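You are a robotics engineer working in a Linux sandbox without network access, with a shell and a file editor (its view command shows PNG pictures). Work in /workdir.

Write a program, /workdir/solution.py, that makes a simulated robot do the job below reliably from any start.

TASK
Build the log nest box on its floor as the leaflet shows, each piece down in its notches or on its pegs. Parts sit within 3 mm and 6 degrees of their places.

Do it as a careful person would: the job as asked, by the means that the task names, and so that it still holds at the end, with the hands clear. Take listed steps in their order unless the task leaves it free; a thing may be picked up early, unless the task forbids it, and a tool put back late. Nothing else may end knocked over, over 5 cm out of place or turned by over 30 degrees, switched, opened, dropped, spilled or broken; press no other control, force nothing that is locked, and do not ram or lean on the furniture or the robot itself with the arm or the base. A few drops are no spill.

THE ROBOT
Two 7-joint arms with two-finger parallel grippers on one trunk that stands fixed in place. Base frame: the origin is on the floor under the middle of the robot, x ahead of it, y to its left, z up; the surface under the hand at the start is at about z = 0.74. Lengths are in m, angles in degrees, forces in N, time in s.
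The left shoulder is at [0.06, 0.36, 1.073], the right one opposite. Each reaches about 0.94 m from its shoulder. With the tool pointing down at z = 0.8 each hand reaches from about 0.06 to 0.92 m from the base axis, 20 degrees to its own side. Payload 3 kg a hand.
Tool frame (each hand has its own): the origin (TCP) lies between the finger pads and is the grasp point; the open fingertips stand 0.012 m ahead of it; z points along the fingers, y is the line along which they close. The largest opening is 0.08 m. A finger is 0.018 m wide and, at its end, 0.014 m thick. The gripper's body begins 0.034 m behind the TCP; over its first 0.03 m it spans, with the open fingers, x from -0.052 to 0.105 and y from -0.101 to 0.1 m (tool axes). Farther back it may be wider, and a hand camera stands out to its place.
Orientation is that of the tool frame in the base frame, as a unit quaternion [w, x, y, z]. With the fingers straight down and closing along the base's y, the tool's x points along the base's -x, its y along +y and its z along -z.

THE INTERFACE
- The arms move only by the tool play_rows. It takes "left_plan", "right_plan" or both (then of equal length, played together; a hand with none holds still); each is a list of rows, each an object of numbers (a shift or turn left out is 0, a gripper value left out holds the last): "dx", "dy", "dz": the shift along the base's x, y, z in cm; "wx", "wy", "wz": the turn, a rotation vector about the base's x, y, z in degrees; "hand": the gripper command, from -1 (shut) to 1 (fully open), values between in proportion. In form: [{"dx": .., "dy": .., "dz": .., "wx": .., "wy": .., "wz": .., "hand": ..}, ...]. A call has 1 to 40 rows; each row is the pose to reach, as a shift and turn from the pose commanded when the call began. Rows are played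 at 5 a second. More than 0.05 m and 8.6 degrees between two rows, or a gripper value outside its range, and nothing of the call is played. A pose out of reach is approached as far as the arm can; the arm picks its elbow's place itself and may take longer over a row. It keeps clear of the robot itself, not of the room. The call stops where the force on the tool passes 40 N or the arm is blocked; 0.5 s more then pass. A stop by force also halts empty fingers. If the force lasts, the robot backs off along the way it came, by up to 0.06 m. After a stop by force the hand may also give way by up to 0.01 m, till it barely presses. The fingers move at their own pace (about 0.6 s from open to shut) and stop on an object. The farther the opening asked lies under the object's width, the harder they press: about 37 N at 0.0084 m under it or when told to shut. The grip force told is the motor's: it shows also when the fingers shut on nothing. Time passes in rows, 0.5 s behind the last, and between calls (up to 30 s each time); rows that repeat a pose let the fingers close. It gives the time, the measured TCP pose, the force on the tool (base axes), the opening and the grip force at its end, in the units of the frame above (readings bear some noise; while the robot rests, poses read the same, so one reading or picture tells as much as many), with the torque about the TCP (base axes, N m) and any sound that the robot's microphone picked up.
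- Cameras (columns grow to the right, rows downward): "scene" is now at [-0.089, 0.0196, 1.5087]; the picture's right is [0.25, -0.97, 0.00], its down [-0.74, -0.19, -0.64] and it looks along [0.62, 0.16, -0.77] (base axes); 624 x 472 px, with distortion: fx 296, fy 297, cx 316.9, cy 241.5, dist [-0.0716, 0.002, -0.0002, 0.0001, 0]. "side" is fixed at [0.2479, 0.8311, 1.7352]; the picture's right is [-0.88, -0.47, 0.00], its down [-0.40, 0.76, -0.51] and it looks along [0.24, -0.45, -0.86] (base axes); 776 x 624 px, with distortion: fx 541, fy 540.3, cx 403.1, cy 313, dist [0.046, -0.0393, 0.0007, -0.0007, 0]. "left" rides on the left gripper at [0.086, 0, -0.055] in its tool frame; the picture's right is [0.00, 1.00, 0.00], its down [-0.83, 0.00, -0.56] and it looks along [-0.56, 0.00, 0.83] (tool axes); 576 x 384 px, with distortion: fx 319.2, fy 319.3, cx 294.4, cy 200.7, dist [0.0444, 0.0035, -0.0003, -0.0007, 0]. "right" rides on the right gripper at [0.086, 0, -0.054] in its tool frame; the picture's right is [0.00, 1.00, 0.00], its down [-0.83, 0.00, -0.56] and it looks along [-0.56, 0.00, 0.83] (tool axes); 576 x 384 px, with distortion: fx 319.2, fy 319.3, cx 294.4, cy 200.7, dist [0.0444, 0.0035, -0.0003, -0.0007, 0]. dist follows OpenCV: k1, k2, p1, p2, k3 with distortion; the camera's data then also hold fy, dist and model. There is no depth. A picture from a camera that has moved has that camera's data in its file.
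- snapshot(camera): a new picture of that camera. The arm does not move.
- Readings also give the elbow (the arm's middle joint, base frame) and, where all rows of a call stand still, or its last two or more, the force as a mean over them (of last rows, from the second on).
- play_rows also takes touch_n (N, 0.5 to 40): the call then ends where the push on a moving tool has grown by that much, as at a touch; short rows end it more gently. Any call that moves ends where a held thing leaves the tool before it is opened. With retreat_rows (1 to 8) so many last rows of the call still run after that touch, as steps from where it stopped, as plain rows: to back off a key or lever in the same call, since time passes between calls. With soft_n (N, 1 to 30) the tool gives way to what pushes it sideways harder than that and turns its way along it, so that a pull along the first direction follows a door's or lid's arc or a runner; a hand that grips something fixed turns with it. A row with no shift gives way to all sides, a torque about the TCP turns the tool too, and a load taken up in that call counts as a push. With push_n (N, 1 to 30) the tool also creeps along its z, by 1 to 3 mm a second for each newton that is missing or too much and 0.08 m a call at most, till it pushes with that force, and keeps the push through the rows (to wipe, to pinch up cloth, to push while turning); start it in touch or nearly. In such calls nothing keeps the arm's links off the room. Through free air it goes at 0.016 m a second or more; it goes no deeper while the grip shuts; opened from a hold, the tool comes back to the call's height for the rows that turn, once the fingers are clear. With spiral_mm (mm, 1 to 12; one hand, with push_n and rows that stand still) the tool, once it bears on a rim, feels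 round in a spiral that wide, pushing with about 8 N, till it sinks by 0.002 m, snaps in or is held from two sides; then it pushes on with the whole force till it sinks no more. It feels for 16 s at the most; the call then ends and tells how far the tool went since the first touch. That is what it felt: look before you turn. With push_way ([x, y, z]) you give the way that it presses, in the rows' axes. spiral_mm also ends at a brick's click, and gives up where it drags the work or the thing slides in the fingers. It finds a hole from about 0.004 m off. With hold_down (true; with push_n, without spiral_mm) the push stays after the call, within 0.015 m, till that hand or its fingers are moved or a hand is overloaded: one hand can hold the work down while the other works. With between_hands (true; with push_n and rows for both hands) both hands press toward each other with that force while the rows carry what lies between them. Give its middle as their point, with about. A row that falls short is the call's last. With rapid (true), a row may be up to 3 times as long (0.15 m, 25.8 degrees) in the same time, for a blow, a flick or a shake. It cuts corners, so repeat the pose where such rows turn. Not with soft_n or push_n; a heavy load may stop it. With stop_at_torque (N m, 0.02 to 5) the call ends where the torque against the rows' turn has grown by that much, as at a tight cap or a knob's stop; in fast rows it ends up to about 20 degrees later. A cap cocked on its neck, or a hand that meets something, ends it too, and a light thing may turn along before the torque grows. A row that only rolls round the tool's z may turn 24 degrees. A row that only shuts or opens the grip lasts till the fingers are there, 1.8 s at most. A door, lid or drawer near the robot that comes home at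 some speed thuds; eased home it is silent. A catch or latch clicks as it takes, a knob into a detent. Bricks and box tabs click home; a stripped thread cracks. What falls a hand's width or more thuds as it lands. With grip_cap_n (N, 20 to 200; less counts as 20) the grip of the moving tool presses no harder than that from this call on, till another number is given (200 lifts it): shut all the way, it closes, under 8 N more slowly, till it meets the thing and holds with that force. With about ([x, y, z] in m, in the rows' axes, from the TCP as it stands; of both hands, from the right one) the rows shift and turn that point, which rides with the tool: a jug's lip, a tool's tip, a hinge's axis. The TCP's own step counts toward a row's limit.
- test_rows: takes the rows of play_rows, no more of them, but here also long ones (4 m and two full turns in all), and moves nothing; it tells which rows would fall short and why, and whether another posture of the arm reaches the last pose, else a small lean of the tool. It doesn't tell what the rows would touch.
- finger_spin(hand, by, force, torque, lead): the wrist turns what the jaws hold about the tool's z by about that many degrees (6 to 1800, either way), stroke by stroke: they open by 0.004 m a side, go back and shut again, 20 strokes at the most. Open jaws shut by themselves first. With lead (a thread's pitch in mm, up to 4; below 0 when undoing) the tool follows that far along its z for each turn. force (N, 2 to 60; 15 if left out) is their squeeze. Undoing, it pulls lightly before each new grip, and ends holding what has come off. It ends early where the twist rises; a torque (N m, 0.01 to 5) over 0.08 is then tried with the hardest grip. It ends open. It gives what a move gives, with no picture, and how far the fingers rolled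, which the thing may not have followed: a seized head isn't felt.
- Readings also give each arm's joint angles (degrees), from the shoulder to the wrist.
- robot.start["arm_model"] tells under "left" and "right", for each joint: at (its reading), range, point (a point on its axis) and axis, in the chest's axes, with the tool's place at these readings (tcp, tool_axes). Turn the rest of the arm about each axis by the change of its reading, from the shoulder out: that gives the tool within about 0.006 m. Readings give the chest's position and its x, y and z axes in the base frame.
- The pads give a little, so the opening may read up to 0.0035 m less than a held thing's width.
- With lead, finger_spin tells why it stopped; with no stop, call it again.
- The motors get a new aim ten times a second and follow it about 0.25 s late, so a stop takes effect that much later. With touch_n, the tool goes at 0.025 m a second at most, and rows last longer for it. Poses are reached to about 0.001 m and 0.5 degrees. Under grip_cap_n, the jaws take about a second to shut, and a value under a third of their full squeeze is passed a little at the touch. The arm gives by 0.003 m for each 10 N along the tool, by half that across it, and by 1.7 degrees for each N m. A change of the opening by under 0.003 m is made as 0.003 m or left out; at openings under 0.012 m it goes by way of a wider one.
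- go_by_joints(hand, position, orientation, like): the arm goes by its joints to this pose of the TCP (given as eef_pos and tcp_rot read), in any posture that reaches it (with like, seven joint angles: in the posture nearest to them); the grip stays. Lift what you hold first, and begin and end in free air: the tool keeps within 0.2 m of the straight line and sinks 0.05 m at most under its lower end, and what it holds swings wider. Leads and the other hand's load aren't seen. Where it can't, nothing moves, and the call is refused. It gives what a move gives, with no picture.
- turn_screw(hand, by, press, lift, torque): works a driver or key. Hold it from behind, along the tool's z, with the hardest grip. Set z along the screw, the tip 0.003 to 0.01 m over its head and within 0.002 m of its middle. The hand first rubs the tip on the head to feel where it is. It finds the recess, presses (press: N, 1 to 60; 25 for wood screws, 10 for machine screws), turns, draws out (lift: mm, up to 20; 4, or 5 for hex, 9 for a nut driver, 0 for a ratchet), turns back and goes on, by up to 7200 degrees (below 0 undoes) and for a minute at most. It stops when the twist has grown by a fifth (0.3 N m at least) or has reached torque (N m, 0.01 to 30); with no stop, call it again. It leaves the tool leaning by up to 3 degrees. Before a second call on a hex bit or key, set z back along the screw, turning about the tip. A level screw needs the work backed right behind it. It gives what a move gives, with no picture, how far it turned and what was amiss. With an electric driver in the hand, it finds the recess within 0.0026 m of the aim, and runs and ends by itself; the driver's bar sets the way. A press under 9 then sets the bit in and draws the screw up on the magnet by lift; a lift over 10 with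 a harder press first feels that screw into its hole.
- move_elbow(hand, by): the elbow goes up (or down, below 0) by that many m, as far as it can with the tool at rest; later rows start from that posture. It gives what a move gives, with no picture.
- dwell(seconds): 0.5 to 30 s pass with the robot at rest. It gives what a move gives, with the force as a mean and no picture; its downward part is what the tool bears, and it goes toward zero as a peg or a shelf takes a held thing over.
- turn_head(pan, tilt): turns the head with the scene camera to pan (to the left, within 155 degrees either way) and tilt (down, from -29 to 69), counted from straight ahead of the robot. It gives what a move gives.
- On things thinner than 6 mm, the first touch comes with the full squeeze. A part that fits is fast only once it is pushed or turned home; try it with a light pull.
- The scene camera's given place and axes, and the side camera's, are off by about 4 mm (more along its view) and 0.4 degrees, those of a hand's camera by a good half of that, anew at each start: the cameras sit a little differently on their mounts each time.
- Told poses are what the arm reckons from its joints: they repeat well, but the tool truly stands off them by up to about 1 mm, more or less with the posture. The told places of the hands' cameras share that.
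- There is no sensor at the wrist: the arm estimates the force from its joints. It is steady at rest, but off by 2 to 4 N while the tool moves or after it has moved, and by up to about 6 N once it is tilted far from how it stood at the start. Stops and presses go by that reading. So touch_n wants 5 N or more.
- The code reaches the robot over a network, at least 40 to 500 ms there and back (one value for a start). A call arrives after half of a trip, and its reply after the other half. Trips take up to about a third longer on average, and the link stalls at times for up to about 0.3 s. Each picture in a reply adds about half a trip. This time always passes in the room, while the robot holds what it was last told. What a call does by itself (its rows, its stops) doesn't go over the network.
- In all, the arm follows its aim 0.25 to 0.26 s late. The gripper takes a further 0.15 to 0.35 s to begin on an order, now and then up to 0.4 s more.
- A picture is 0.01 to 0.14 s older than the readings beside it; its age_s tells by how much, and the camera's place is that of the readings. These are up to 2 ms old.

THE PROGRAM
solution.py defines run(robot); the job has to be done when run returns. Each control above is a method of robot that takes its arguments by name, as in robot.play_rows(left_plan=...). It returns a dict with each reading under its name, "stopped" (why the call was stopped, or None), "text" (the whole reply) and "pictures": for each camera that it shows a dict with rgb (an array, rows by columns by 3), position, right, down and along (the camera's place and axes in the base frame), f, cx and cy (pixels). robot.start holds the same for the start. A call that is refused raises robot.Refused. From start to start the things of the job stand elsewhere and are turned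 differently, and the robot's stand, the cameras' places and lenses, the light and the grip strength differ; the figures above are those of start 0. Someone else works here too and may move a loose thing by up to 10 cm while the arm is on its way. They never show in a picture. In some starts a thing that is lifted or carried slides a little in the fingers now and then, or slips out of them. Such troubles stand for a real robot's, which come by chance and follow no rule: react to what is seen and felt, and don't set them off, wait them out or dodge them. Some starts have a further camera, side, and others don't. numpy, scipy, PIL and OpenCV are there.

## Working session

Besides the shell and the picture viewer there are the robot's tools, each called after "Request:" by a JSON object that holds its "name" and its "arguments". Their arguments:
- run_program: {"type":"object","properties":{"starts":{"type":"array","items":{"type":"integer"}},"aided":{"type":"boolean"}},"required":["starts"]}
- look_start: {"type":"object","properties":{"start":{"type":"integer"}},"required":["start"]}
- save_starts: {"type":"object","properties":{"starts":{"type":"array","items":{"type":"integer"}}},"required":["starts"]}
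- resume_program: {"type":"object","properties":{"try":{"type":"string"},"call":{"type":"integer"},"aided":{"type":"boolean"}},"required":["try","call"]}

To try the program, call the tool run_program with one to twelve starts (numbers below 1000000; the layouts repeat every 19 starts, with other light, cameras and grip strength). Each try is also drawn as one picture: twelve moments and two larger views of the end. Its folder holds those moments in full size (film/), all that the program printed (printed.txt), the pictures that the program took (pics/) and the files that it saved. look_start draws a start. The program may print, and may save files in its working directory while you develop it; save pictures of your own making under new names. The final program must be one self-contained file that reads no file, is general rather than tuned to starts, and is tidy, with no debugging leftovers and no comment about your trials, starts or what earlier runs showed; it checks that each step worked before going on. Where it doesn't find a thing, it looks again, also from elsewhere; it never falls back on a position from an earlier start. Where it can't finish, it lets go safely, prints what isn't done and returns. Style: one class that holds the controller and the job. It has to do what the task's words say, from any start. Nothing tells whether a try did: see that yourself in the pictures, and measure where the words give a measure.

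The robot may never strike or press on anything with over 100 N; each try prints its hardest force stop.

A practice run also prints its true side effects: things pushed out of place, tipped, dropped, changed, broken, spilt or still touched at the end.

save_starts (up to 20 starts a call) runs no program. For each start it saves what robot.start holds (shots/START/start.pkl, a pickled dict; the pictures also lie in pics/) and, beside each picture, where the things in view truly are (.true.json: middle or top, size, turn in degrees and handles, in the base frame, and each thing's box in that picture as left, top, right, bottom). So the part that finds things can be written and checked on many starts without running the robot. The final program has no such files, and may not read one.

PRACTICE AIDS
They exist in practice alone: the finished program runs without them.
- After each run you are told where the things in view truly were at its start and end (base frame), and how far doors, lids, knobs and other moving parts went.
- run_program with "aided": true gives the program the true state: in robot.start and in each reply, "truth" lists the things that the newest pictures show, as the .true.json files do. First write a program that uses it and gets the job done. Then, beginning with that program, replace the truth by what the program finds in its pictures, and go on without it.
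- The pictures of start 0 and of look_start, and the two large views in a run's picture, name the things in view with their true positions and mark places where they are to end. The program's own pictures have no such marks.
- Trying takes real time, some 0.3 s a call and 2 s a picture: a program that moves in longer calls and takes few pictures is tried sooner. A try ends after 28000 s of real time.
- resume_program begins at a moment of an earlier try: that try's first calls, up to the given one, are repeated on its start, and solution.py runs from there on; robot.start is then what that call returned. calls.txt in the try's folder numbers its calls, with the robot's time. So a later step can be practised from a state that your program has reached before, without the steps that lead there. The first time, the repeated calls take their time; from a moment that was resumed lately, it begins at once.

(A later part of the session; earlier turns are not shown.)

```bash
cd /workdir; cat src/b_vision.py
```

```text
# ---------------------------------------------------------------- fitting shapes to pictures

MOUNT = spread(3, 3, 3, 0.3, 0.3, 0.3)


def make_view(picture, hand, tool, width):
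    """A hand camera's picture with its lens, its told place and the pixels that the fingers leave free."""
    told = np.eye(4)
    told[:3] = np.transpose([picture[key] for key in ("right", "down", "along", "position")])
    told = twist(untwist(told))
    view = Record(hand=hand, told=told, pose=told, rgb=np.asarray(picture["rgb"]),
                  focal=np.array([picture["f"], picture.get("fy", picture["f"])]),
                  centre=np.array([picture["cx"], picture["cy"]]), dist=picture.get("dist", np.zeros(5)))
    view.light = (view.rgb / np.float32(255)) ** 1.5
    view.free = np.ones(view.rgb.shape[:2], np.uint8)
    gap = width / MM / 2
    for side, (thick, top, tip) in product((-1, 1), ((17, -8, 13), (32, -36, -8))):
        finger = box(-11, 11, side * (gap - 1), side * (gap + thick), top, tip).reshape(-1, 3) * MM
        corners = project(view, apply(tool, finger)).astype(np.int32)
        cv2.fillConvexPoly(view.free, cv2.convexHull(corners), 0)
    return view


def shrunk(view):
    """The view at half its size, for things so near that their edges are soft."""
    light = cv2.resize(cv2.GaussianBlur(view.light, (0, 0), 0.5), None, fx=0.5, fy=0.5, interpolation=cv2.INTER_AREA)
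    return changed(view, light=light, free=view.free[::2, ::2], focal=view.focal / 2, centre=view.centre / 2 - 0.25)


def project(view, points):
    """Pixels of points; what lies behind the camera or far aside lands outside the picture."""
    local = apply(inv(view.pose), points)
    x, y = (np.clip(local[..., i] / np.maximum(local[..., 2], 1e-6), -1.5, 1.5) for i in (0, 1))
    k1, k2, p1, p2, k3 = view.dist
    r = x * x + y * y
    gain = 1 + r * (k1 + r * (k2 + r * k3))
    bent = [x * gain + 2 * p1 * x * y + p2 * (r + 2 * x * x), y * gain + 2 * p2 * x * y + p1 * (r + 2 * y * y)]
    return np.stack(bent, -1) * view.focal + view.centre


def sample(image, pixels, outside=None):
    mode = cv2.BORDER_REPLICATE if outside is None else cv2.BORDER_CONSTANT
    return cv2.remap(image, pixels.astype(np.float32), None, cv2.INTER_LINEAR, borderMode=mode, borderValue=outside)


def pierces(planes, eye, points):
    """Whether the lines from the eye to the points pass through a convex solid."""
    near, far = (p @ planes[:, :3].T + planes[:, 3] + 0.2 * MM for p in (points, eye))
    with np.errstate(divide="ignore", invalid="ignore"):
        cross = near / (near - far)
    enter = np.where(near > 0, np.where(far <= 0, cross, np.inf), 0).max(1)
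    leave = np.where(far > 0, np.where(near <= 0, cross, -np.inf), 1).min(1)
    return enter < leave


def in_sight(view, points, scene):
    """Indices of the points that lie in the picture, hidden by neither a finger nor a part of the scene."""
    pixels = project(view, points)
    i = np.flatnonzero(((pixels > 4) & (pixels < np.subtract(view.free.shape[::-1], 5))).all(1))
    i = i[view.free[pixels[i, 1].astype(int), pixels[i, 0].astype(int)] > 0]
    for part in scene:
        into = inv(part.pose)
        eye, local = apply(into, view.pose[:3, 3]), apply(into, points[i])
        near = np.flatnonzero(pierces(part.shape.bounds, eye, local))
        if len(near):
            i = np.delete(i, near[np.any([pierces(s, eye, local[near]) for s in part.shape.solids], 0)])
    return i


def outline(view, part, scene):
    """Indices of the part's edge samples that should show as edges in the picture."""
    shape = part.shape
    sight = apply(inv(part.pose), view.pose[:3, 3]) - shape.points
    one, other = ((normals * sight).sum(1) > 0 for normals in shape.normals)
    i = np.flatnonzero((one != other) | (one & shape.sharp))
    return i[in_sight(view, apply(part.pose, shape.points[i]), [part] + [p for p in scene if p is not part])]


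def find_edges(view, points, pieces, radius):
    """Looks across each projected edge piece for the picture's edge."""
    pixels = project(view, points)
    along = project(view, points + pieces / 2) - project(view, points - pieces / 2)
    length = norm(along, axis=1) + 1e-9
    along /= length[:, None]
    across = along[:, ::-1] * [1, -1]
    steps = np.arange(-radius - 2, radius + 2.1, 0.5)
    lines = pixels[:, None] + across[:, None] * steps[:, None]
    profile = sum(sample(view.light, lines + k * along[:, None]) for k in (-1, 0, 1)) / 3
    slope = 2 * norm(gaussian_filter1d(profile, 1.4, axis=1, order=1), axis=2)
    peaks = (slope >= np.roll(slope, 1, 1)) & (slope > np.roll(slope, -1, 1)) & (abs(steps) <= radius)
    best = np.clip((peaks * slope * np.exp(-(steps / radius) ** 2)).argmax(1), 1, len(steps) - 2)
    row = np.arange(len(points))
    before, peak, after = (slope[row, best + k] for k in (-1, 0, 1))
    offset = steps[best] + 0.25 * np.clip((before - after) / np.minimum(before - 2 * peak + after, -1e-9), -1, 1)
    contrast = peak / (profile[row, best].mean(1) + 0.08) * peaks.any(1)
    gradient = np.stack([((project(view, points + d) - pixels) * across).sum(1) for d in np.eye(3) * 1e-5], 1) / 1e-5
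    return Record(offset=offset, strength=np.clip((contrast - 0.03) / 0.12, 0, 1),
                  share=np.minimum(length / 4, 1), gradient=gradient)


def leverage(pose, points, gradient):
    """How the edge offsets change when the points move with a twist of that pose."""
    local = gradient @ pose[:3, :3]
    return np.c_[local, np.cross(apply(inv(pose), points), local)]


def fit(views, bodies, scene, radii, mounts=None):
    """Moves bodies till their edges lie on those in the pictures, searching within ever smaller radii (pixels).

    A body is a list of parts that move as one, with the spread of its first part's pose.
    Given the cameras' mounts, it corrects these too.
    """
    spreads = [s for _, s in bodies]
    moved = np.zeros((len(bodies), 6))
    if mounts:
        spreads += [MOUNT] * len(HANDS) + [MOUNT / 10] * len(views)
        moved = np.vstack([moved, [untwist(mounts[hand]) for hand in HANDS], np.zeros((len(views), 6))])
    trust = 1 / np.concatenate(spreads) ** 2
    for turn, radius in enumerate(radii):
        if turn % 3 == 0:
            shown = [[[(part, outline(view, part, scene)) for part in parts] for parts, _ in bodies] for view in views]
        blocks = []
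        for (v, view), (b, (parts, _)) in product(enumerate(views), enumerate(bodies)):
            points = np.vstack([apply(p.pose, p.shape.points[i]) for p, i in shown[v][b]])
            if len(points) < 8:
                continue
            pieces = np.vstack([p.shape.pieces[i] @ p.pose[:3, :3].T for p, i in shown[v][b]])
            edges = find_edges(view, points, pieces, radius)
            slots, effect = [b], leverage(parts[0].pose, points, edges.gradient)
            if mounts:
                slots += [len(bodies) + HANDS.index(view.hand), len(bodies) + len(HANDS) + v]
                effect = np.hstack([effect, np.tile(-leverage(view.pose, points, edges.gradient), 2)])
            blocks.append((np.add.outer(np.multiply(slots, 6), range(6)).ravel(), effect, edges))
        step = np.zeros(moved.size)
        for power in (0, 1, 1, 2, 2, 2):
            matrix, pull = np.diag(trust), -trust * moved.ravel()
            for columns, effect, edges in blocks:
                miss = (edges.offset - effect @ step[columns]) / max(0.5, radius / 4)
                weighted = effect.T * edges.strength * edges.share / (1 + miss ** 2) ** power / max(1, radius / 3) ** 2
                matrix[np.ix_(columns, columns)] += weighted @ effect
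                pull[columns] += weighted @ edges.offset
            step = np.linalg.solve(matrix, pull)
        moved += step.reshape(-1, 6)
        for (parts, _), motion in zip(bodies, step.reshape(-1, 6)):
            shift = parts[0].pose @ twist(motion) @ inv(parts[0].pose)
            for part in parts:
                part.pose = shift @ part.pose
        if mounts:
            mounts.update(zip(HANDS, map(twist, moved[len(bodies):])))
            for view, drift in zip(views, moved[-len(views):]):
                view.pose = view.told @ mounts[view.hand] @ twist(drift)


def agreement(views, part, scene, among=None):
    """The share of the part's visible edges (or of some among them) that the pictures bear out, and their amount."""
    found = total = 0.0
    for view in views:
        i = outline(view, part, scene)
        i = i if among is None else i[among[i]]
        if len(i):
            pieces = part.shape.pieces[i] @ part.pose[:3, :3].T
            edges = find_edges(view, apply(part.pose, part.shape.points[i]), pieces, 2)
            found += (edges.share * edges.strength * (abs(edges.offset) < 1.3)).sum()
            total += edges.share.sum()
    return found / max(total, 1.0), total


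def joint_agreement(views, parts, scene):
    """The same share for several parts together; it tends to a half where little of them shows."""
    shares, amounts = np.transpose([agreement(views, part, scene) for part in parts])
    return (shares @ amounts + 8) / (amounts.sum() + 17)


def likeness(views, part, scene):
    """How well the pictures bear out a part: its lengthwise edges and the others count alike."""
    lengthwise = abs(part.shape.pieces[:, 0]) > 0.99 * norm(part.shape.pieces, axis=1)
    shares = [agreement(views, part, scene, among) for among in (lengthwise, ~lengthwise)]
    return np.mean([share for share, amount in shares if amount > 4] or [0])


def peg_likeness(views, pose, scene):
    """How well the pictures bear out the ridge's peg on a long log at that pose."""
    ridge = make_part("ridge", pose)
    return agreement(best_views(views, ridge), ridge, scene, ridge.shape.points[:, 2] > 12.5 * MM)[0]


def search(views, part, wide, narrow):
    """Fits a part from its expected pose and from others strewn widely about it, and keeps the likeliest fit."""
    expected, coarse, fits = part.pose, [shrunk(view) for view in views], []
    for k, offset in enumerate(np.random.default_rng(0).normal(size=(16, 6)) * wide):
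        part.pose = expected @ twist(offset * (k > 0))
        if k > 0:
            fit(coarse, [([part], wide)], [], (6, 4, 3))
        fit(views, [([part], narrow)], [], (5, 3, 2, 2))
        strangeness = norm(untwist(inv(expected) @ part.pose) / wide) ** 2
        fits.append((agreement(views, part, [])[0] - 0.015 * strangeness, part.pose))
    part.pose = max(fits, key=lambda pair: pair[0])[1]


def best_views(views, part, count=5):
    """The views that show most of a part."""
    def shown(view):
        points = cloud_of([part])[::10]
        return len(in_sight(view, points, [])) / norm(view.pose[:3, 3] - points.mean(0))
    return sorted(views, key=shown)[-count:]


def likeliest_fit(views, guesses, leeway, scene):
    """Fits each guess, and gives the one that the pictures bear out best, with its likeness."""
    best = Record(likeness=0)
    for part in guesses:
        near = best_views(views, part)
        fit(near, [([part], leeway(part))], scene, (8, 6, 4, 3, 2))
        part.likeness = likeness(near, part, scene)
        if part.likeness > best.likeness and not clashes(part, scene):
            best = part
    return best


# ---------------------------------------------------------------- finding parts on the table

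CELL = 2 * MM
GRID = np.stack(np.meshgrid(np.arange(0.12, 1.1, CELL), np.arange(-0.7, 1.08, CELL), indexing="ij"), -1)


def grid_at(height):
    return np.dstack([GRID, np.full(GRID.shape[:2], TABLE + height * MM)])


def ramp(values, zero, one):
    return np.clip((values - zero) / (one - zero), 0, 1)


def colours(view):
    """How much each pixel looks like wood, roof, chimney, paper and bare table, judged against the table's colour."""
    tone = np.log(cv2.GaussianBlur(view.rgb.astype(np.float32), (0, 0), 0.7) + 8)
    middle = project(view, grid_at(0)[70:400:4, 130:750:4])
    spots = sample(tone, middle)[sample(view.free, middle, 0) > 0]
    tone -= np.median(spots[spots[:, 1] < np.percentile(spots[:, 1], 60)], axis=0)
    bright, red, blue = tone[..., 1], tone[..., 0] - tone[..., 1], tone[..., 2] - tone[..., 1]
    return {
        "wood": ramp(bright - 2 * blue, 0.4, 0.8) * ramp(red, -0.45, -0.3) * ramp(blue, 0.14, 0.06),
        "green": ramp(red, -0.3, -0.5) * ramp(blue, -0.3, -0.15),
        "black": ramp(blue - red, 0.15, 0.35) * ramp(bright, 0.6, 0.3) * ramp(red, -0.6, -0.45),
        "paper": cv2.morphologyEx(ramp(bright, 0.5, 0.8) * ramp(blue, -0.02, 0.08), cv2.MORPH_CLOSE, np.ones((7, 7))),
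        "bare": ramp(np.hypot(red, blue), 0.22, 0.14) * ramp(bright, 0.8, 0.6),
    }


def plan_of(views, colour, height):
    """A map of that colour on the level at that height (mm), from all views, the steep ones counting most."""
    points = grid_at(height)
    total, weights = np.zeros(GRID.shape[:2], np.float32), np.full(GRID.shape[:2], 1e-6, np.float32)
    for view in views:
        pixels, sight = project(view, points), view.pose[:3, 3] - points
        weight = sample(view.free, pixels, 0) * (sight[..., 2] / norm(sight, axis=2)) ** 8
        total += weight * sample(view.colours[colour], pixels)
        weights += weight
    return total / weights


def stencil(half_length, half_width, yaw):
    """A filter that answers to a filled rectangle (mm) with an empty surround."""
    reach = int((np.hypot(half_length, half_width) + 10) * MM / CELL)
    x, y = np.mgrid[-reach:reach + 1, -reach:reach + 1] * CELL / MM
    c, s = np.cos(np.radians(yaw)), np.sin(np.radians(yaw))
    u, v = abs(c * x + s * y) - half_length, abs(c * y - s * x) - half_width
    zones = (np.maximum(u, v) < -1, (abs(v - 6) < 3) & (u < 0), (abs(u - 6) < 3) & (v < 0))
    return sum(weight * zone / zone.sum() for weight, zone in zip((1, -0.5, -0.5), zones)).astype(np.float32)


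# kind: colour, and sections as (height, half length, half width, weight)
SECTIONS = {
    "floor": ("wood", [(15, 105, 85, 1)]),
    "long log": ("wood", [(13, 94, 11, 1)]),
    "short log": ("wood", [(13, 76, 11, 1)]),
    "gable": ("wood", [(13, 76, 11, 0.5), (44, 38, 11, 0.7)]),
    "roof": ("green", [(6, 98, 50, 1)]),
    "chimney": ("black", [(13, 8, 8, 0.5), (36, 10, 10, 0.5)]),
}


def candidates(views, kinds, least):
    """Likely upright parts of these kinds, the likeliest first."""
    plans = {key: plan_of(views, *key) for key in {(SECTIONS[k][0], s[0]) for k in kinds for s in SECTIONS[k][1]}}
    found = []
    for kind in kinds:
        colour, sections = SECTIONS[kind]
        best, yaws = np.zeros(GRID.shape[:2], np.float32), np.zeros(GRID.shape[:2])
        for yaw in range(0, 180, 180 if kind == "chimney" else 4):
            score = sum(weight * cv2.filter2D(plans[colour, height], -1, stencil(length, width, yaw))
                        for height, length, width, weight in sections)
            yaws[score > best] = yaw
            best = np.maximum(best, score)
        for i, j in np.argwhere((best > least) & (best == cv2.dilate(best, np.ones((15, 15))))):
            found.append((best[i, j], make_part(kind, resting(kind, *GRID[i, j], yaws[i, j]))))
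    return [part for _, part in sorted(found, key=lambda pair: -pair[0])]


def hull_of(mask, share):
    """The convex hull of a map's larger patches."""
    rims = cv2.findContours(mask.astype(np.uint8), cv2.RETR_EXTERNAL, cv2.CHAIN_APPROX_SIMPLE)[0]
    if not rims:
        raise RuntimeError("the table or the leaflet was not seen")
    least = share * max(map(cv2.contourArea, rims))
    points = np.vstack([rim for rim in rims if cv2.contourArea(rim) >= least])
    return cv2.fillConvexPoly(np.zeros(mask.shape, np.float32), cv2.convexHull(points), 1)


def find_ground(views):
    """A map of the table's top."""
    return hull_of(cv2.morphologyEx(plan_of(views, "bare", 0), cv2.MORPH_OPEN, np.ones((25, 25))) > 0.6, 0.15)


def find_leaflet(views, ground):
    """The leaflet on its stand, from the two near corners of its bright patch."""
    paper = GRID[hull_of(plan_of(views, "paper", 2) * ground > 0.5, 0.2) > 0]
    right, left = (paper[(paper @ [1, side * 0.6]).argmin()] for side in (1, -1))
    x, y = left - right
    return make_part("leaflet", resting("leaflet", *(left + right) / 2, np.degrees(np.arctan2(-x, y))))


def cells(points):
    """The maps' indices at these points."""
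    index = np.clip(np.round((points[..., :2] - GRID[0, 0]) / CELL), 0, np.subtract(GRID.shape[:2], 1)).astype(int)
    return index[..., 0], index[..., 1]


def height_map(parts):
    """How high the parts stand over each cell of the table."""
    heights, cloud = np.zeros(GRID.shape[:2]), cloud_of(parts)
    np.maximum.at(heights, cells(cloud), cloud[:, 2] - TABLE)
    return cv2.morphologyEx(heights, cv2.MORPH_CLOSE, np.ones((5, 5)))


# ---------------------------------------------------------------- finding a part that fell, however it lies

def edge_field(view, scene):
    """Each pixel's edge as a vector at twice its angle; edges that the scene accounts for count less."""
    light = cv2.GaussianBlur(view.light, (0, 0), 0.7)
    down, right = np.gradient(light, axis=(0, 1))
    field = np.dstack([(right ** 2 - down ** 2).sum(2), (2 * right * down).sum(2)])
    size = norm(field, axis=2) + 1e-12
    weight = view.free.astype(np.float32)
    for part in scene:
        for pixel in project(view, apply(part.pose, part.shape.points[outline(view, part, scene)])):
            cv2.circle(weight, pixel.round().astype(int), 2, 0.2, -1)
    weight *= ramp(np.sqrt(size) / (light.mean(2) + 0.08), 0.03, 0.15) / size
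    return cv2.GaussianBlur(field * weight[..., None], (0, 0), 1.5)


def apply_each(poses, points):
    return points @ poses[:, :3, :3].transpose(0, 2, 1) + poses[:, None, :3, 3]


def dropped(shape, turn, spots, heights):
    """The poses in which a part, turned so, tips to rest over each of the spots."""
    points = apply(turn, shape.cloud)
    middle = points.mean(0)
    points = points[points[:, 2].argsort()] - middle
    feet = points[np.unique(np.round(points[:, :2] / (12 * MM)) @ [1e3, 1], return_index=True)[1]]
    lift = heights[cells(spots[:, None] + feet[:, :2])] - feet[:, 2]
    slope = np.zeros((len(spots), 2))
    for step in 0.25 * 0.75 ** np.arange(13):
        lever = feet[(lift - slope @ feet[:, :2].T).argmax(1), :2]
        slope += step * lever / np.maximum(norm(lever, axis=1, keepdims=True), 0.04)
    tilts = Rotation.from_rotvec(np.arctan(slope) @ [[0, -1, 0], [1, 0, 0]]).as_matrix()
    poses = np.tile(turn, (len(spots), 1, 1))
    poses[:, :3, :3] = tilts @ turn[:3, :3]
    poses[:, :3, 3] = np.c_[spots, TABLE + (lift - slope @ feet[:, :2].T).max(1)] - tilts @ middle
    return poses


def promise(views, kind, colour, poses):
    """A quick score for many like poses of a part, from its colour and its edges."""
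    shape = SHAPES[kind]
    core = core_of(shape)[:: len(shape.cloud) // 8]
    score = np.mean([sample(view.colours[colour], project(view, apply_each(poses, core)), 1) for view in views], (0, 2))
    likely = np.flatnonzero(score > 0.6)
    score *= 0.2
    for view in views if len(likely) else ():
        model = make_part(kind, poses[likely[len(likely) // 2]])
        i = outline(view, model, [])
        i = i[:: len(i) // 30 + 1]
        if len(i):
            start, end = (project(view, apply(model.pose, shape.points[i] + k * shape.pieces[i])) for k in (0, 1))
            angle = 2 * np.arctan2(*(end - start).T[::-1])
            edges = sample(view.edges, project(view, apply_each(poses[likely], shape.points[i])), 0)
            score[likely] -= (edges * np.c_[np.cos(angle), np.sin(angle)]).sum(2).mean(1) / len(views)
    return score


def fallen_guesses(views, kind, scene, ground):
    """Likely poses of a part that lies on the table or on anything in the scene, the likeliest first."""
    colour, guesses = SECTIONS[kind][0], []
    heights = height_map(scene)
    for view in views:
        view.edges = edge_field(view, scene)
    coloured = np.max([plan_of(views, colour, height) for height in range(10, 200, 24)], axis=0) * ground > 0.6
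    places = GRID[::2, ::2][coloured[::2, ::2]]
    tiles = np.round(places / 0.16) @ [1e3, 1]
    for spots in (places[tiles == tile] for tile in np.unique(tiles)):
        near = best_views(views, make_part("floor", resting("floor", *spots.mean(0), 0)))
        slants = (0, 35, -35) if kind in LOGS and heights[cells(spots)].max() > 50 * MM else (0,)
        for lie, slant, yaw in product(lies(kind)[: 2 if kind in LOGS else 3], slants, range(0, 180, 5)):
            poses = dropped(SHAPES[kind], frame(yaw=yaw, pitch=slant) @ lie, spots, heights)
            score = promise(near, kind, colour, poses)
            guesses += [(score[i], poses[i]) for i in score.argsort()[-2:]]
    return [make_part(kind, pose) for _, pose in sorted(guesses, key=lambda guess: -guess[0])[:80]]
```

```bash
cd /workdir; cat src/c_arm.py src/d_job.py
```

```text
# ---------------------------------------------------------------- the hand and its ways to hold a part

UP = (0, 0, 1)
DOWN = np.diag([-1.0, 1.0, -1.0, 1.0])
WRIST_BACK, WRIST_ASIDE, ARM_LENGTH = 0.207, 0.088, 0.714
# kind: width, height of the grasp point, and its shifts towards the hand's camera to build and to fetch with (mm)
GRASPS = {
    "long log": (22, 4.5, (18, 30, 4, 40, -15), (-35, 85, -85)),
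    "short log": (22, 4.5, (3, 14, 24, -12, -24), (67, -67)),
    "ridge": (22, 4.5, (18, 30, 40, -18), (-35, 85, -85)),
    "gable": (22, 51, (0,), ()),
    "roof": (14, 19.5, (0, 15, -15, 28), ()),
    "chimney": (20, 22, (0,), ()),
}
# kind: width, place along the part's upright (mm) and turn (degrees) of the grips for one that lies on its side
SIDE_GRASPS = {"gable": [(56, 28, 0)], "chimney": [(20, 16, 0), (43, 21.5, 90)]}


@cache
def turns(kind):
    """The turns about its own upright that leave a part looking the same."""
    return [frame(yaw=yaw) for yaw in range(0, 360, 30 if kind == "chimney" else 180)]


def hand_boxes(shut, opening):
    """The hand as columns along the tool's z (mm): from x, to x, from |y|, to |y|, and how far ahead each reaches."""
    inner, outer = shut / 2, opening / 2
    fingers = [(-9, 9, inner, outer + 14, 12), (-10, 10, inner, outer + 20, -7), (-11, 11, inner, outer + 27, -14)]
    body = [(-35, 35, -1, 104, -31), (-55, -30, -1, 21, -42), (30, 116, -1, 21, -41), (-98, 98, -1, 98, -102)]
    return np.array(fingers + body)


def gap_to(cloud, tool, boxes):
    """The least distance (mm, 40 at most) between the hand's columns and the cloud."""
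    local = apply(inv(tool), cloud) / MM
    local = local[(abs(local[:, :2]) < 160).all(1) & (local[:, 2] < boxes[:, 4].max() + 40)]
    x, y, z = local[:, :1], abs(local[:, 1:2]), local[:, 2:]
    x0, x1, y0, y1, ahead = boxes.T
    return np.maximum.reduce([x0 - x, x - x1, np.where(y0 < 0, -99, y0 - y), y - y1, z - ahead]).min(initial=40)


def gap_to_table(tool, boxes):
    corners = np.array([(x, y, b[4]) for b in boxes for x in b[:2] for y in (b[3], -b[3])]) * MM
    return (apply(tool, corners)[:, 2].min() - TABLE) / MM


def grips_from_above(width, height, shifts, ends=(), rolls=()):
    """Grips with the hand upright, pitched or rolled. A rough one serves to fetch a part, not to build with."""
    for (rank, shift), pitch, roll in product(enumerate(shifts + ends), (0, 12, -12, 22, -22, 32, 42), (0, *rolls)):
        lean = frame(-shift * MM, 0, 0 if roll else height * MM, roll=roll) @ frame(pitch=pitch)
        tilt = np.radians(abs(pitch))
        back = 9 * np.tan(tilt) - 12 * (1 / np.cos(tilt) - 1)
        if roll:
            back += height + roll ** 2 / 100 + abs(roll) / 7
        rough = bool(roll or shift in ends)
        cost = 0.4 * rank + abs(pitch) / 8 + abs(roll) / 2 + 8 * rough
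        yield Record(pose=lean @ frame(z=back * MM) @ DOWN, width=width, cost=cost, rough=rough)


@cache
def grips(kind, rough=False):
    """Ways to hold a part, upright or fallen, the plainest first. Each has the tool's pose in the part's frame."""
    found = list(grips_from_above(*GRASPS[kind], (7, -7, 12, -12, 16, -16, 20, -20) if kind in LOGS else ()))
    for lie in lies(kind)[1:]:
        if kind in LOGS:
            found += [changed(grip, pose=inv(lie) @ grip.pose, rough=True) for grip in found if grip.pose[2, 2] < -0.5]
        for width, height, yaw in SIDE_GRASPS.get(kind, ()):
            found += [changed(grip, pose=frame(z=height * MM) @ inv(lie) @ frame(yaw=yaw) @ grip.pose, rough=True)
                      for grip in grips_from_above(width, 4.5, (0,))]
    for pitch in (45, -45, 60, -60) if kind == "chimney" else ():
        pose = frame(z=14 * MM, pitch=pitch) @ frame(z=7.5 * MM) @ DOWN
        found.append(Record(pose=pose, width=20, cost=5, rough=False))
    clear = [grip for grip in cheapest(found) if rough or not grip.rough
             if gap_to(SHAPES[kind].cloud, grip.pose, hand_boxes(grip.width + 12, grip.width + 12)) > 0.8]
    return [changed(grip, hand=hand) for grip in clear for hand in HANDS]


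def grips_of(holds):
    return list({id(hold.grip): hold.grip for hold in holds}.values())


def fingertips(part):
    """Tool poses, in the part's level frame, that set the shut fingertips on its top, each with its lean."""
    points = apply(lie_of(part), part.shape.points)
    end = points[:, 0].max() / MM - 12
    top = points[abs(points[:, 0]) > 5 * MM, 2].max()
    for x, yaw, pitch in product((20, -20, end, -end) if part.kind in LOGS else (0,), range(0, 360, 90), (0, 28, -28)):
        spot = frame(x * MM, points[:, 1].mean(), top, yaw, pitch)
        yield spot @ frame(-9 * np.sign(pitch) * MM, 0, 12 * MM) @ DOWN, abs(pitch)


def slides(part):
    """The ways, in its level frame, in which fingertips on its top can drag a part without tipping it over."""
    flat = part.kind == "roof" or (part.kind == "gable" and lie_of(part) is not UPRIGHT)
    return [axis * length * MM for axis in np.eye(3)[: 1 + flat] for length in (-60, -30, 30, 60)]


def second_grip(part):
    """How the second hand takes a log or a gable over from the hand that found it on its side."""
    return frame(55 * MM, 0, part.shape.low[2] + 17.5 * MM, pitch=45) @ DOWN


def meeting(part, grip):
    """Where a part is handed over: before the chest, with each hand leaning in from its own side."""
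    first, second = grip.pose[:3, 2], second_grip(part)[:3, 2]
    left, up = (second - first) * (1 if grip.hand == "left" else -1), -first - second
    pose = np.eye(4)
    pose[:3, :3] = [axis / norm(axis) for axis in (np.cross(left, up), left, up)]
    return frame(0.46, 0, TABLE + 0.32, pitch=-25) @ pose


def backed(tool, distance):
    return tool @ frame(z=-distance * MM)


def raised(pose, distance, way=UP):
    return frame(*np.multiply(way, distance * MM)) @ pose


# ---------------------------------------------------------------- the controller and the job

# outward bearing, radius and lean of the hand for the overview; it also waits at the first
LOOKOUTS = ((42, 0.38, 16), (0, 0.38, 24), (-46, 0.4, 20), (-34, 0.67, 8), (-12, 0.67, 8), (10, 0.67, 8), (32, 0.67, 8))
WAITING_JOINTS = [-20, -21, -20, 136, -6, 80, 6]
MOST_SETBACKS, MOST_MOVES = 7, 20
ON_TABLE = spread(8, 8, 0.4, 0.05, 0.05, 4)
ANYHOW = spread(8, 8, 6, 15, 5, 5)
HOUSE = spread(2, 2, 0.6, 0.08, 0.08, 0.7)
IN_HAND = spread(5, 0.4, 2, 0.7, 3, 0.4)
SLIDE = spread(4, 0.4, 2.5, 0.5, 3, 0.4)
IN_PLACE = spread(2, 2, 3, 2, 2, 1.5)
PLAY = spread(1, 1, 0.01, 0.001, 0.001, 0.5)


def leeway(part):
    """How far a loose part may be from where it was last seen."""
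    return IN_PLACE if askew(part) else np.kron(np.eye(2), abs(lie_of(part)[:3, :3].T)) @ ON_TABLE


class NestBoxBuilder:
    """Finds the parts, and builds them up piece by piece. What goes amiss raises a RuntimeError and is tried anew."""

    def __init__(self, robot):
        self.robot = robot
        self.readings = robot.start
        self.troubles = (RuntimeError, ValueError, robot.Refused)
        arms = robot.start["arm_model"]
        self.shoulders = {h: np.add(robot.start["chest position"], arms[h]["point"][0]) for h in HANDS}
        self.wrist_middles = {h: np.mean(arms[h]["range"][6]) * np.sign(arms[h]["axis"][6][2]) for h in HANDS}
        self.mounts = {hand: np.eye(4) for hand in HANDS}
        self.calibrated = False
        self.house = []
        self.strays = []
        self.aim = np.eye(4)
        self.loose = []
        self.fixtures = []
        self.ground = None
        self.held = None
        self.reaching = None
        self.mishaps = []
        self.setbacks = 0

    # ------------------------------------------------------------ moving

    def tool(self, hand):
        pose = frame(*self.readings[hand + "_eef_pos"])
        pose[:3, :3] = Rotation.from_quat(np.roll(self.readings[hand + "_tcp_rot"], -1)).as_matrix()
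        return pose

    def width(self, hand):
        return self.readings[hand + "_width"] / MM

    def polar(self, hand, tool):
        """A tool pose seen from the shoulder: bearing, radius, height, twist against the bearing, and two leans."""
        x, y, _ = tool[:3, 3] - self.shoulders[hand]
        bearing, middle = np.degrees(np.arctan2(y, x)), self.wrist_middles[hand]
        turned = tool @ DOWN
        yaw = np.degrees(np.arctan2(turned[1, 0] - turned[0, 1], turned[0, 0] + turned[1, 1]))
        lean = np.degrees(untwist(frame(yaw=-yaw) @ turned)[3:5])
        turn = (yaw - bearing - middle + 180) % 360 - 180 + middle
        return np.array([bearing, np.hypot(x, y), tool[2, 3], turn, *lean])

    def from_polar(self, hand, polar):
        bearing, radius, z, yaw, *lean = polar
        return (frame(*self.shoulders[hand][:2], z, bearing) @ frame(radius, yaw=yaw)
                @ twist(np.r_[0, 0, 0, np.radians(lean), 0]) @ DOWN)

    def stretch(self, hand, tool):
        """How far the wrist has to be from the shoulder."""
        x, y, z = apply(inv(tool), self.shoulders[hand])
        return np.hypot(np.hypot(x, y) - WRIST_ASIDE, z + WRIST_BACK)

    def strain(self, hand, tool):
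        """How awkward a pose is for the arm; infinite out of reach."""
        stretch = self.stretch(hand, tool)
        if not 0.2 < stretch < ARM_LENGTH - 0.004:
            return np.inf
        yaw, *lean = self.polar(hand, tool)[3:]
        if abs(yaw - self.wrist_middles[hand]) > 152 + norm(lean) / 3:
            return np.inf
        return 0.03 / (ARM_LENGTH - stretch) + max(0.25 - stretch, 0) * 80 + (yaw / 130) ** 2

    def arm_gap(self, hand, tool, cloud):
        """The least distance (mm) from the cloud to the forearm, which keeps above the wrist's line to the shoulder."""
        wrist = apply(tool, np.array([0, 0, -WRIST_BACK]))
        arm, tall = self.shoulders[hand] - wrist, cloud[cloud[:, 2] > wrist[2] - 0.13] - wrist
        return norm(tall - np.outer(np.clip(tall @ arm / (arm @ arm), 0, 1), arm), axis=1).min(initial=1) / MM - 80

    def rows(self, hand, poses, opening=None):
        start, rows, last = self.tool(hand), [], np.zeros(3)
        for pose in poses:
            turn = Rotation.from_matrix(pose[:3, :3] @ start[:3, :3].T).as_rotvec(degrees=True)
            last = min(turn, turn * (1 - 360 / max(norm(turn), 1e-9)), key=lambda way: norm(way - last))
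            row = dict(zip(("dx", "dy", "dz", "wx", "wy", "wz"), np.r_[(pose - start)[:3, 3] * 100, last].tolist()))
            rows.append(row if opening is None else {**row, "hand": float(np.clip(opening / 40 - 1, -1, 1))})
        return {hand + "_plan": rows}

    def play(self, hand, poses, opening=None, **options):
        """Plays the poses, and tells whether they were played to the end."""
        poses = [*poses, poses[-1]]
        for chunk in np.array_split(poses, -(-len(poses) // 40)):
            self.readings = self.robot.play_rows(**self.rows(hand, chunk, opening), **options)
            if self.held and self.width(self.held.hand) < self.held.width - 6:
                kind, self.held = self.held.part.kind, None
                raise RuntimeError(f"the {kind} left the fingers")
            if self.readings["stopped"]:
                return False
        return True

    def move(self, hand, goal):
        """Moves straight to the goal, and makes up once for what it falls short."""
        for _ in range(2):
            start = self.tool(hand)
            length, angle = apart(start, goal)
            count = int(max(length / 0.03, angle / 6)) + 1
            way = untwist(inv(start) @ goal)
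            if not self.play(hand, [start @ twist(way * (k + 1) / count) for k in range(count)]):
                break
            if apart(self.tool(hand), goal)[0] < 3 * MM:
                return
        raise RuntimeError(f"the {hand} hand did not get where it should")

    def withdraw(self, hand, way=None):
        """Draws the hand back that way, or else along its fingers, gently at first."""
        tool = self.tool(hand)
        self.play(hand, [raised(tool, far, -tool[:3, 2] if way is None else way) for far in (3, 9, 18, 32, 52, 74, 90)])
        self.reaching = None

    def set_fingers(self, hand, opening):
        return self.play(hand, [self.tool(hand)] * 2, opening)

    def scene(self):
        return self.house + self.loose + self.fixtures

    def route(self, hand, start, goal, load=None):
        """Poses that lead over everything, swinging about the shoulder; None if there is no clear way."""
        cloud = cloud_of(without(self.scene(), load and load.part))
        boxes = hand_boxes(0, 50)
        if load:
            local = apply(inv(load.seat), load.part.shape.cloud) / MM
            boxes = np.vstack([boxes] + [(cut[0, 0], cut[-1, 0], -1, abs(cut[:, 1]).max(), cut[:, 2].max())
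                                         for cut in np.array_split(local[local[:, 0].argsort()], 6)])
        a, b = self.polar(hand, start), self.polar(hand, goal)
        wanted = min(28, *(gap_to(cloud, pose, boxes) - 2 for pose in (start, goal)))
        farthest = max(ARM_LENGTH - 0.006, *(self.stretch(hand, pose) for pose in (start, goal))) + 0.002
        ways = product(np.arange(0, 0.25, 0.03), (1, 0.62, 0.5, 0.38))
        for rise, radius in sorted(ways, key=lambda way: way[0] - way[1] / 4):
            nodes = np.array([a, a, a, b, b, b])
            nodes[1:5, 2] = np.maximum(nodes[1:5, 2], min(a[2], b[2]) + rise)
            nodes[2:4, 1] = np.minimum(nodes[2:4, 1], radius)
            poses = []
            for one, other in zip(nodes, nodes[1:]):
                way = abs(other - one)
                length = norm([np.radians(way[0]) * max(one[1], other[1]), way[1], way[2]])
                count = int(np.ceil(max(length / 0.042, norm([abs((other - one)[[0, 3]].sum()), *way[4:]]) / 7)))
                poses += [self.from_polar(hand, one + (other - one) * (k + 1) / count) for k in range(count)]
            if all(self.stretch(hand, pose) < farthest and gap_to(cloud, pose, boxes) >= wanted
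                   and self.arm_gap(hand, pose, cloud) > 0 and gap_to_table(pose, boxes) > 10 for pose in poses):
                return poses or [goal]
        return None

    def travel(self, hand, goal, opening=None, exact=True):
        load = self.held if self.held and self.held.hand == hand else None
        poses = self.route(hand, self.tool(hand), goal, load)
        if poses is None:
            raise RuntimeError(f"no clear way for the {hand} hand")
        if not self.play(hand, poses, opening):
            raise RuntimeError(f"the {hand} hand was stopped on its way ({self.readings['stopped']})")
        if exact and apart(self.tool(hand), goal)[0] > 3 * MM:
            self.move(hand, goal)

    def wound_up(self, hand):
        """Whether the shoulder's first and third joints have turned against each other."""
        joints = self.readings[hand + "_joint angles"]
        return abs(joints[0] - joints[2]) > 45

    def lookout(self, hand, bearing, radius, lean):
        return self.from_polar(hand, (bearing * np.sign(self.shoulders[hand][1]), radius, TABLE + 0.34, 0, 0, lean))

    def park(self, hand):
        goal = self.lookout(hand, *LOOKOUTS[0])
        if apart(self.tool(hand), goal)[0] > 0.01:
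            self.travel(hand, goal, 80, exact=False)
        if self.wound_up(hand):
            orientation = np.roll(Rotation.from_matrix(goal[:3, :3]).as_quat(), 1).tolist()
            self.readings = self.robot.go_by_joints(hand=hand, position=goal[:3, 3].tolist(), orientation=orientation,
                                                    like=WAITING_JOINTS)

    # ------------------------------------------------------------ looking

    def look(self, hand):
        picture = self.robot.snapshot(camera=hand)["pictures"][hand]
        view = make_view(picture, hand, self.tool(hand), self.width(hand) * MM)
        view.pose = view.told @ self.mounts[hand]
        return view

    def look_from(self, hand, poses):
        self.park(other_than(hand))
        views = []
        for pose in poses:
            self.travel(hand, pose, 80, exact=False)
            views.append(self.look(hand))
            views[-1].colours = colours(views[-1])
        return views

    def overview(self):
        """Pictures of the whole table from both hands; after repeated setbacks they are taken from elsewhere."""
        sway = 6 * (max(self.setbacks - 1, 0) % 3)
        places = [(bearing - sway, radius, lean) for bearing, radius, lean in LOOKOUTS]
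        return [view for hand in HANDS for view in self.look_from(hand, [self.lookout(hand, *at) for at in places])]

    def nearer_hand(self, spot):
        return min(HANDS, key=lambda hand: norm(self.shoulders[hand] - spot))

    def close_views(self, hand, spot, back=0.0):
        """Pictures from two sides, and so far back, of a spot or of the nearest one that the hand can get over."""
        bearing, radius = self.polar(hand, frame(*spot[:2]))[:2]
        height, cloud = cloud_of(self.house)[:, 2].max() + 0.12 + back, cloud_of(self.scene())
        over = self.from_polar(hand, (bearing, np.clip(radius, 0.36, 0.68), height, 0, 0, 0))[:3, 3]
        poses = [frame(*over, bearing + yaw) @ frame(-back, pitch=8) @ DOWN for yaw in (-80, 80)]
        return self.look_from(hand, [pose for pose in poses if self.berth(hand, pose, 80, cloud)[0] < 3])
```

```bash
cd /workdir; sed -n 1,270p src/e_job.py
```

```text
    def survey(self):
        """Finds the table, the leaflet, the house and the loose parts anew."""
        views = self.overview()
        self.ground = find_ground(views)
        self.fixtures = [find_leaflet(views, self.ground)]
        self.ground *= 1 - hull_of(height_map(self.fixtures) > 20 * MM, 0)
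        guesses = [part for part in candidates(views, SECTIONS, 0.45) if self.ground[cells(part.pose[:3, 3])]]
        if not self.calibrated:
            likeliest = []
            for part in guesses:
                if len(likeliest) < 14 and not clashes(part, likeliest):
                    likeliest.append(part)
            fit(views, [([part], ON_TABLE) for part in likeliest], self.fixtures, (6, 5, 4, 3, 2, 2), self.mounts)
        self.loose = []
        self.find_house(views, [part.pose for part in guesses if part.kind == "floor"])
        self.find_loose(views, [part for part in guesses if part.kind != "floor"])
        if not self.calibrated:
            self.calibrate(views)
        self.find_missing(views)
        for count in range(1, len(self.house))[-2:]:
            if not self.sits(views, self.house[count]):
                del self.house[count:]
                self.find_missing(views)
                break
        self.find_ridge(views)

    def calibrate(self, views):
        """Finds how each camera truly sits on its hand."""
        for hand in HANDS[::-1]:
            middle = self.shoulders[hand][:2] * [1, 0.6] + [0.42, 0]
            spots = [part.pose[:2, 3] for part in self.house + self.loose]
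            views += self.close_views(hand, min(spots, key=lambda spot: norm(spot - middle)))
        bodies = [([part], leeway(part)) for part in self.house + self.loose]
        fit(views, bodies, self.scene(), (8, 5, 3, 2, 2, 2), self.mounts)
        self.calibrated = True

    def house_at(self, pose, count):
        """The floor, lying flat at that place, with so many pieces on it."""
        floor = resting("floor", *pose[:2, 3], heading(pose))
        return [make_part("floor", floor)] + [make_part(kind, floor @ place) for kind, place in STEPS[:count]]

    def pieces_to_come(self):
        return self.house_at(self.house[0].pose, len(STEPS))[len(self.house):]

    def find_house(self, views, poses):
        """Finds the house where it stood or at one of the poses, with the next piece if that has come to sit."""
        options = []
        for pose in [part.pose for part in self.house[:1]] + poses:
            if self.house and pose[:3, 0] @ self.house[0].pose[:3, 0] < 0:
                pose = pose @ frame(yaw=180)
            house = self.house_at(pose, len(self.house[1:]))
            near = best_views(views, house[0])
            fit(near, [(house, ON_TABLE)], house + self.fixtures, (8, 6, 4, 3, 2))
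            options.append((joint_agreement(near, house, house + self.fixtures), house))
        score, house = max(options, key=lambda option: option[0], default=(0, None))
        if score < 0.5:
            raise RuntimeError("the floor was not found")
        self.house = house
        self.house += [piece for piece in self.pieces_to_come()[:1] if self.sits(views, piece)]

    def sits(self, views, piece):
        """Whether the pictures show a piece of the house in its place."""
        seen, near, scene = changed(piece), best_views(views, piece), without(self.scene(), piece)
        fit(near, [([seen], IN_PLACE)], scene, (5, 4, 3, 2))
        off, angle = apart(seen.pose, piece.pose)
        return off < 2.5 * MM and angle < 5 and likeness(near, seen, scene) > 0.62

    def missing(self):
        """How many parts of each kind are needed and not found yet. The ridge counts as a long log."""
        needed = Counter(piece.kind.replace("ridge", "long log") for piece in self.pieces_to_come())
        return needed - Counter(part.kind for part in self.loose)

    def find_loose(self, views, guesses):
        """Finds the parts that stand on the table, and logs that lie on their sides."""
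        bars = [*product(("long log", "short log"), lies("long log")[:2]), ("gable", UPRIGHT)]
        found = []
        for guess in guesses:
            if clashes(guess, self.scene() + found):
                continue
            options = [make_part(kind, resting(kind, *guess.pose[:2, 3], heading(guess.pose), lie))
                       for kind, lie in (bars if SECTIONS[guess.kind][0] == "wood" else [(guess.kind, UPRIGHT)])]
            best = likeliest_fit(views, options, leeway, self.scene() + found)
            if best.likeness > 0.72:
                found.append(best)
        for part in sorted(found, key=lambda part: -part.likeness):
            if self.missing()[part.kind]:
                self.loose.append(part)

    def find_missing(self, views):
        """Seeks the missing parts in any pose; failing that, looks closely where things went amiss and at the house."""
        spots = [self.house[0].pose[:3, 3], *self.mishaps[-1:]]
        while self.missing():
            if any([self.find_fallen(views, kind) for kind in self.missing()]):
                continue
            if not spots:
                break
            spot = spots.pop()
            views += self.close_views(self.nearer_hand(spot), spot)

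    def find_fallen(self, views, kind):
        """Seeks one more part of that kind, and tells whether it found one."""
        guesses = fallen_guesses(views, kind, self.scene(), self.ground)
        part = likeliest_fit(views, guesses, lambda part: ANYHOW, self.scene())
        if part.likeness < 0.62:
            return False
        if not askew(part):
            part.pose = settled(part)
            fit(best_views(views, part), [([part], leeway(part))], self.scene(), (4, 3, 2))
        self.loose.append(part)
        return True

    def find_ridge(self, views):
        """Tells the ridge from the long logs by its peg."""
        if any(piece.kind == "ridge" for piece in self.house):
            return
        options = [(peg_likeness(views, pose, without(self.scene(), log)), log, pose)
                   for log in self.loose if log.kind == "long log"
                   for pose in [log.pose, log.pose @ frame(roll=180)][: 1 if lie_of(log) is UPRIGHT else 2]]
        score, log, pose = max(options, key=lambda option: option[0], default=(0, None, None))
        if score > (0.5 if self.missing()["long log"] else 0):
            log.kind, log.shape, log.pose = "ridge", SHAPES["ridge"], pose

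    # ------------------------------------------------------------ planning

    def berth(self, hand, tool, width, cloud):
        """What it costs to have the hand there with that width between its fingers, and the opening that suits best."""
        best = (np.inf, None)
        strain = np.inf if tool[2, 2] > -0.45 else max(self.strain(hand, pose) for pose in (tool, backed(tool, 90)))
        if strain < np.inf and self.arm_gap(hand, tool, cloud) > 0:
            strain += 4 * min(sum(norm(tool[:3, 3] - spot) < 0.02 for spot in self.mishaps), 2)
            for play in (1.5, 2.5, 3.5, 5, 8):
                boxes = hand_boxes(width, width + 2 * play)
                gap = gap_to(cloud, tool, boxes)
                if gap < 1 or gap_to_table(tool, boxes) < 0.4:
                    break
                best = min(best, (strain + 6 / (gap + 0.5) + 4 / play, width + 2 * play))
        return best

    def holds(self, part, obstacles, ways):
        """How those of the grips that can do so hold the part where it is."""
        cloud = cloud_of([other for other in without(obstacles, part) if distance(other, part) < 0.45])
        for grip, turn in product(ways, turns(part.kind)):
            cost, opening = self.berth(grip.hand, part.pose @ turn @ grip.pose, grip.width, cloud)
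            if opening:
                yield Record(grip=grip, pose=part.pose @ turn, opening=opening, berth=cost, cost=grip.cost + cost)

    def effort(self, part, obstacles):
        """The cost of the best way to take a part up."""
        return min((hold.cost for hold in islice(self.holds(part, obstacles, grips(part.kind, True)), 12)), default=99)

    def make_plan(self, act, part, take, goal, cost=0.0, **more):
        """A plan to take a part by that hold and bring it to the goal; up is the way in which it comes off there."""
        plan = Record(act=act, part=part, start=take.pose, goal=goal, up=UP, cost=take.cost + cost,
                      hand=take.grip.hand, grip=take.grip.pose, seat=take.grip.pose,
                      width=take.grip.width, opening=take.opening, release=take.opening)
        return changed(plan, **more)

    def carries(self, act, part, takes, goal, **more):
        """The plans that bring a part from one of these holds to the goal."""
        puts = self.holds(make_part(part.kind, goal), without(self.scene(), part), grips_of(takes))
        return [self.make_plan(act, part, take, put.pose, put.berth, release=put.opening, **more)
                for put in puts for take in takes if take.grip is put.grip]

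    def first_workable(self, plans):
        """The cheapest of the plans whose whole way is clear and within the arm's reach."""
        for plan in cheapest(plans, 25):
            self.park(other_than(plan.hand))
            if self.wound_up(plan.hand) and not self.held:
                self.park(plan.hand)
            take, put = plan.start @ plan.grip, plan.goal @ plan.grip
            lifted = self.tool(plan.hand) if self.held else backed(take, 90)
            there = self.route(plan.hand, self.tool(plan.hand), lifted)
            across = self.route(plan.hand, lifted, raised(put, 70, plan.up), plan)
            if there and across:
                poses = there[::-5][::-1] + [take] + across[::5] + across[-1:] + [put]
                if not any("fall short" in key for key in self.robot.test_rows(**self.rows(plan.hand, poses))):
                    return plan
        return None

    def room(self, obstacles):
        """A map of how far each cell is from the obstacles and the table's rim."""
        free = cv2.erode(self.ground, np.ones((31, 31))) * (height_map(obstacles) < 2 * MM)
        return cv2.distanceTransform(free.astype(np.uint8), cv2.DIST_L2, 5) * CELL

    def free_spots(self, part, lie, obstacles):
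        """Places and headings on the open table for a part, roomy and near ones first."""
        room, wanted = self.room(obstacles), 0.12 if part.kind == "gable" else 0.06
        places, spots = GRID[::12, ::12].reshape(-1, 2), []
        way = norm(places - part.pose[:2, 3], axis=1) + norm(places - self.house[0].pose[:2, 3], axis=1)
        for yaw in range(0, 180 if lie is UPRIGHT else 360, 30):
            footprint = apply(frame(yaw=yaw) @ lie, part.shape.cloud[::7])[:, :2]
            gap = room[cells(places[:, None] + footprint)].min(1)
            spots += [(way[i] - 15 * min(gap[i], wanted), *places[i], yaw) for i in np.flatnonzero(gap > 0.022)]
        return [spot[1:] for spot in sorted(spots)]

    def plans_aside(self, part, takes, act):
        """Plans that bring a part from these holds to where it can be taken at ease, even once the house has grown."""
        kind, to_come = part.kind, self.pieces_to_come()
        obstacles = without(self.scene(), part) + to_come
        puts = cheapest(put for piece in [piece for piece in to_come if piece.kind == kind][:1]
                        for put in self.holds(piece, self.house, grips(kind)))
        usable = grips_of(put for put in puts if put.cost < puts[0].cost + 8) or grips(kind)
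        lie = min(lies(kind), key=lambda lie: (lie @ takes[0].grip.pose)[2, 2])
        plans = []
        for spot in self.free_spots(part, lie, obstacles)[:1500]:
            later = make_part(kind, resting(kind, *spot, lie if kind == "chimney" else UPRIGHT))
            if options := self.carries(act, part, takes, resting(kind, *spot, lie)):
                if any(hold.berth < 2.5 for hold in self.holds(later, obstacles, usable[:20])):
                    plans.append(options)
            if len(plans) == 6:
                break
        return sum(plans, [])

    def plan_aside(self, part, rough=False):
        takes = cheapest(islice(self.holds(part, self.scene(), grips(part.kind, rough)), 30), 6)
        return takes and self.first_workable(self.plans_aside(part, takes, self.fetch))

    def plan_shove(self, part):
        """A plan to slide a part with the shut fingertips to where it has more room."""
        others = without(self.scene(), part)
        room, cloud, plans = self.room(others), cloud_of(others), []
        before = room[cells(cloud_of([part]))]
        for way in slides(part):
            shift = level(part)[:3, :3] @ way
            after = [room[cells(cloud_of([part]) + share * shift)] for share in (0.5, 1)]
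            gain = np.minimum(after[1], 0.1).mean() - np.minimum(before, 0.1).mean()
            if gain <= 0 or max(np.mean(gaps == 0) for gaps in after) > np.mean(before == 0) + 0.01:
                continue
            for (tips, lean), hand in product(fingertips(part), HANDS):
                tool = level(part) @ tips
                cost = max(self.berth(hand, pose, 0, cloud)[0] for pose in (tool, frame(*shift) @ tool))
                if cost < np.inf:
                    grip = Record(hand=hand, pose=inv(part.pose) @ tool, width=0)
                    take = Record(grip=grip, pose=part.pose, opening=0, cost=cost + lean / 8 - 200 * gain)
                    plans.append(self.make_plan(self.shove, part, take, frame(*shift) @ part.pose))
        return self.first_workable(plans)

    def plan_righting(self, part):
        """A plan that takes a fallen part a step towards standing upright on the table."""
        if askew(part):
            return self.plan_aside(part) or self.plan_aside(part, True)
        plans = []
        ways = [grip for grip in grips(part.kind, True) if grip.pose[0, 2] > -0.01 and grip.pose[0, 3] < 6 * MM]
        for take in self.holds(part, self.scene(), ways):
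            goal, hand = meeting(part, take.grip), take.grip.hand
            cost = self.strain(hand, goal @ take.grip.pose) + self.strain(other_than(hand), goal @ second_grip(part))
            plans.append(self.make_plan(self.hand_over, part, take, goal, cost, release=take.grip.width + 20))
        return self.first_workable(plans)

    def plan_access(self, parts):
        """A plan that moves one of the parts, or what hems it in, to a better place."""
        efforts = [self.effort(part, self.scene()) for part in parts]
        blockers = [other for part, effort in zip(parts, efforts) for other in without(self.loose, *parts)
                    if distance(part, other) < 0.2 and effort > self.effort(part, without(self.scene(), other)) + 4]
        plans = chain((self.plan_aside(part) for part in blockers + parts),
                      (self.plan_aside(part, True) for part in parts + blockers),
                      (self.plan_shove(part) for part in parts if part.kind != "chimney" and not askew(part)))
        return next(filter(None, plans), None)

    def plan_building(self, parts, piece):
        """A plan that builds one of the parts in as that piece; those near the house go first."""
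        plans = []
        for part in parts:
            takes = list(self.holds(part, self.scene(), grips(part.kind)))
            farness = 15 * min(distance(part, self.house[0]), 0.28)
            plans += [changed(plan, cost=plan.cost + farness) for plan in
                      self.carries(self.build_in, part, takes, piece.pose, up=piece.pose[:3, 2]) if plan.cost < 18]
        return self.first_workable(plans)

    def plan_next(self):
```

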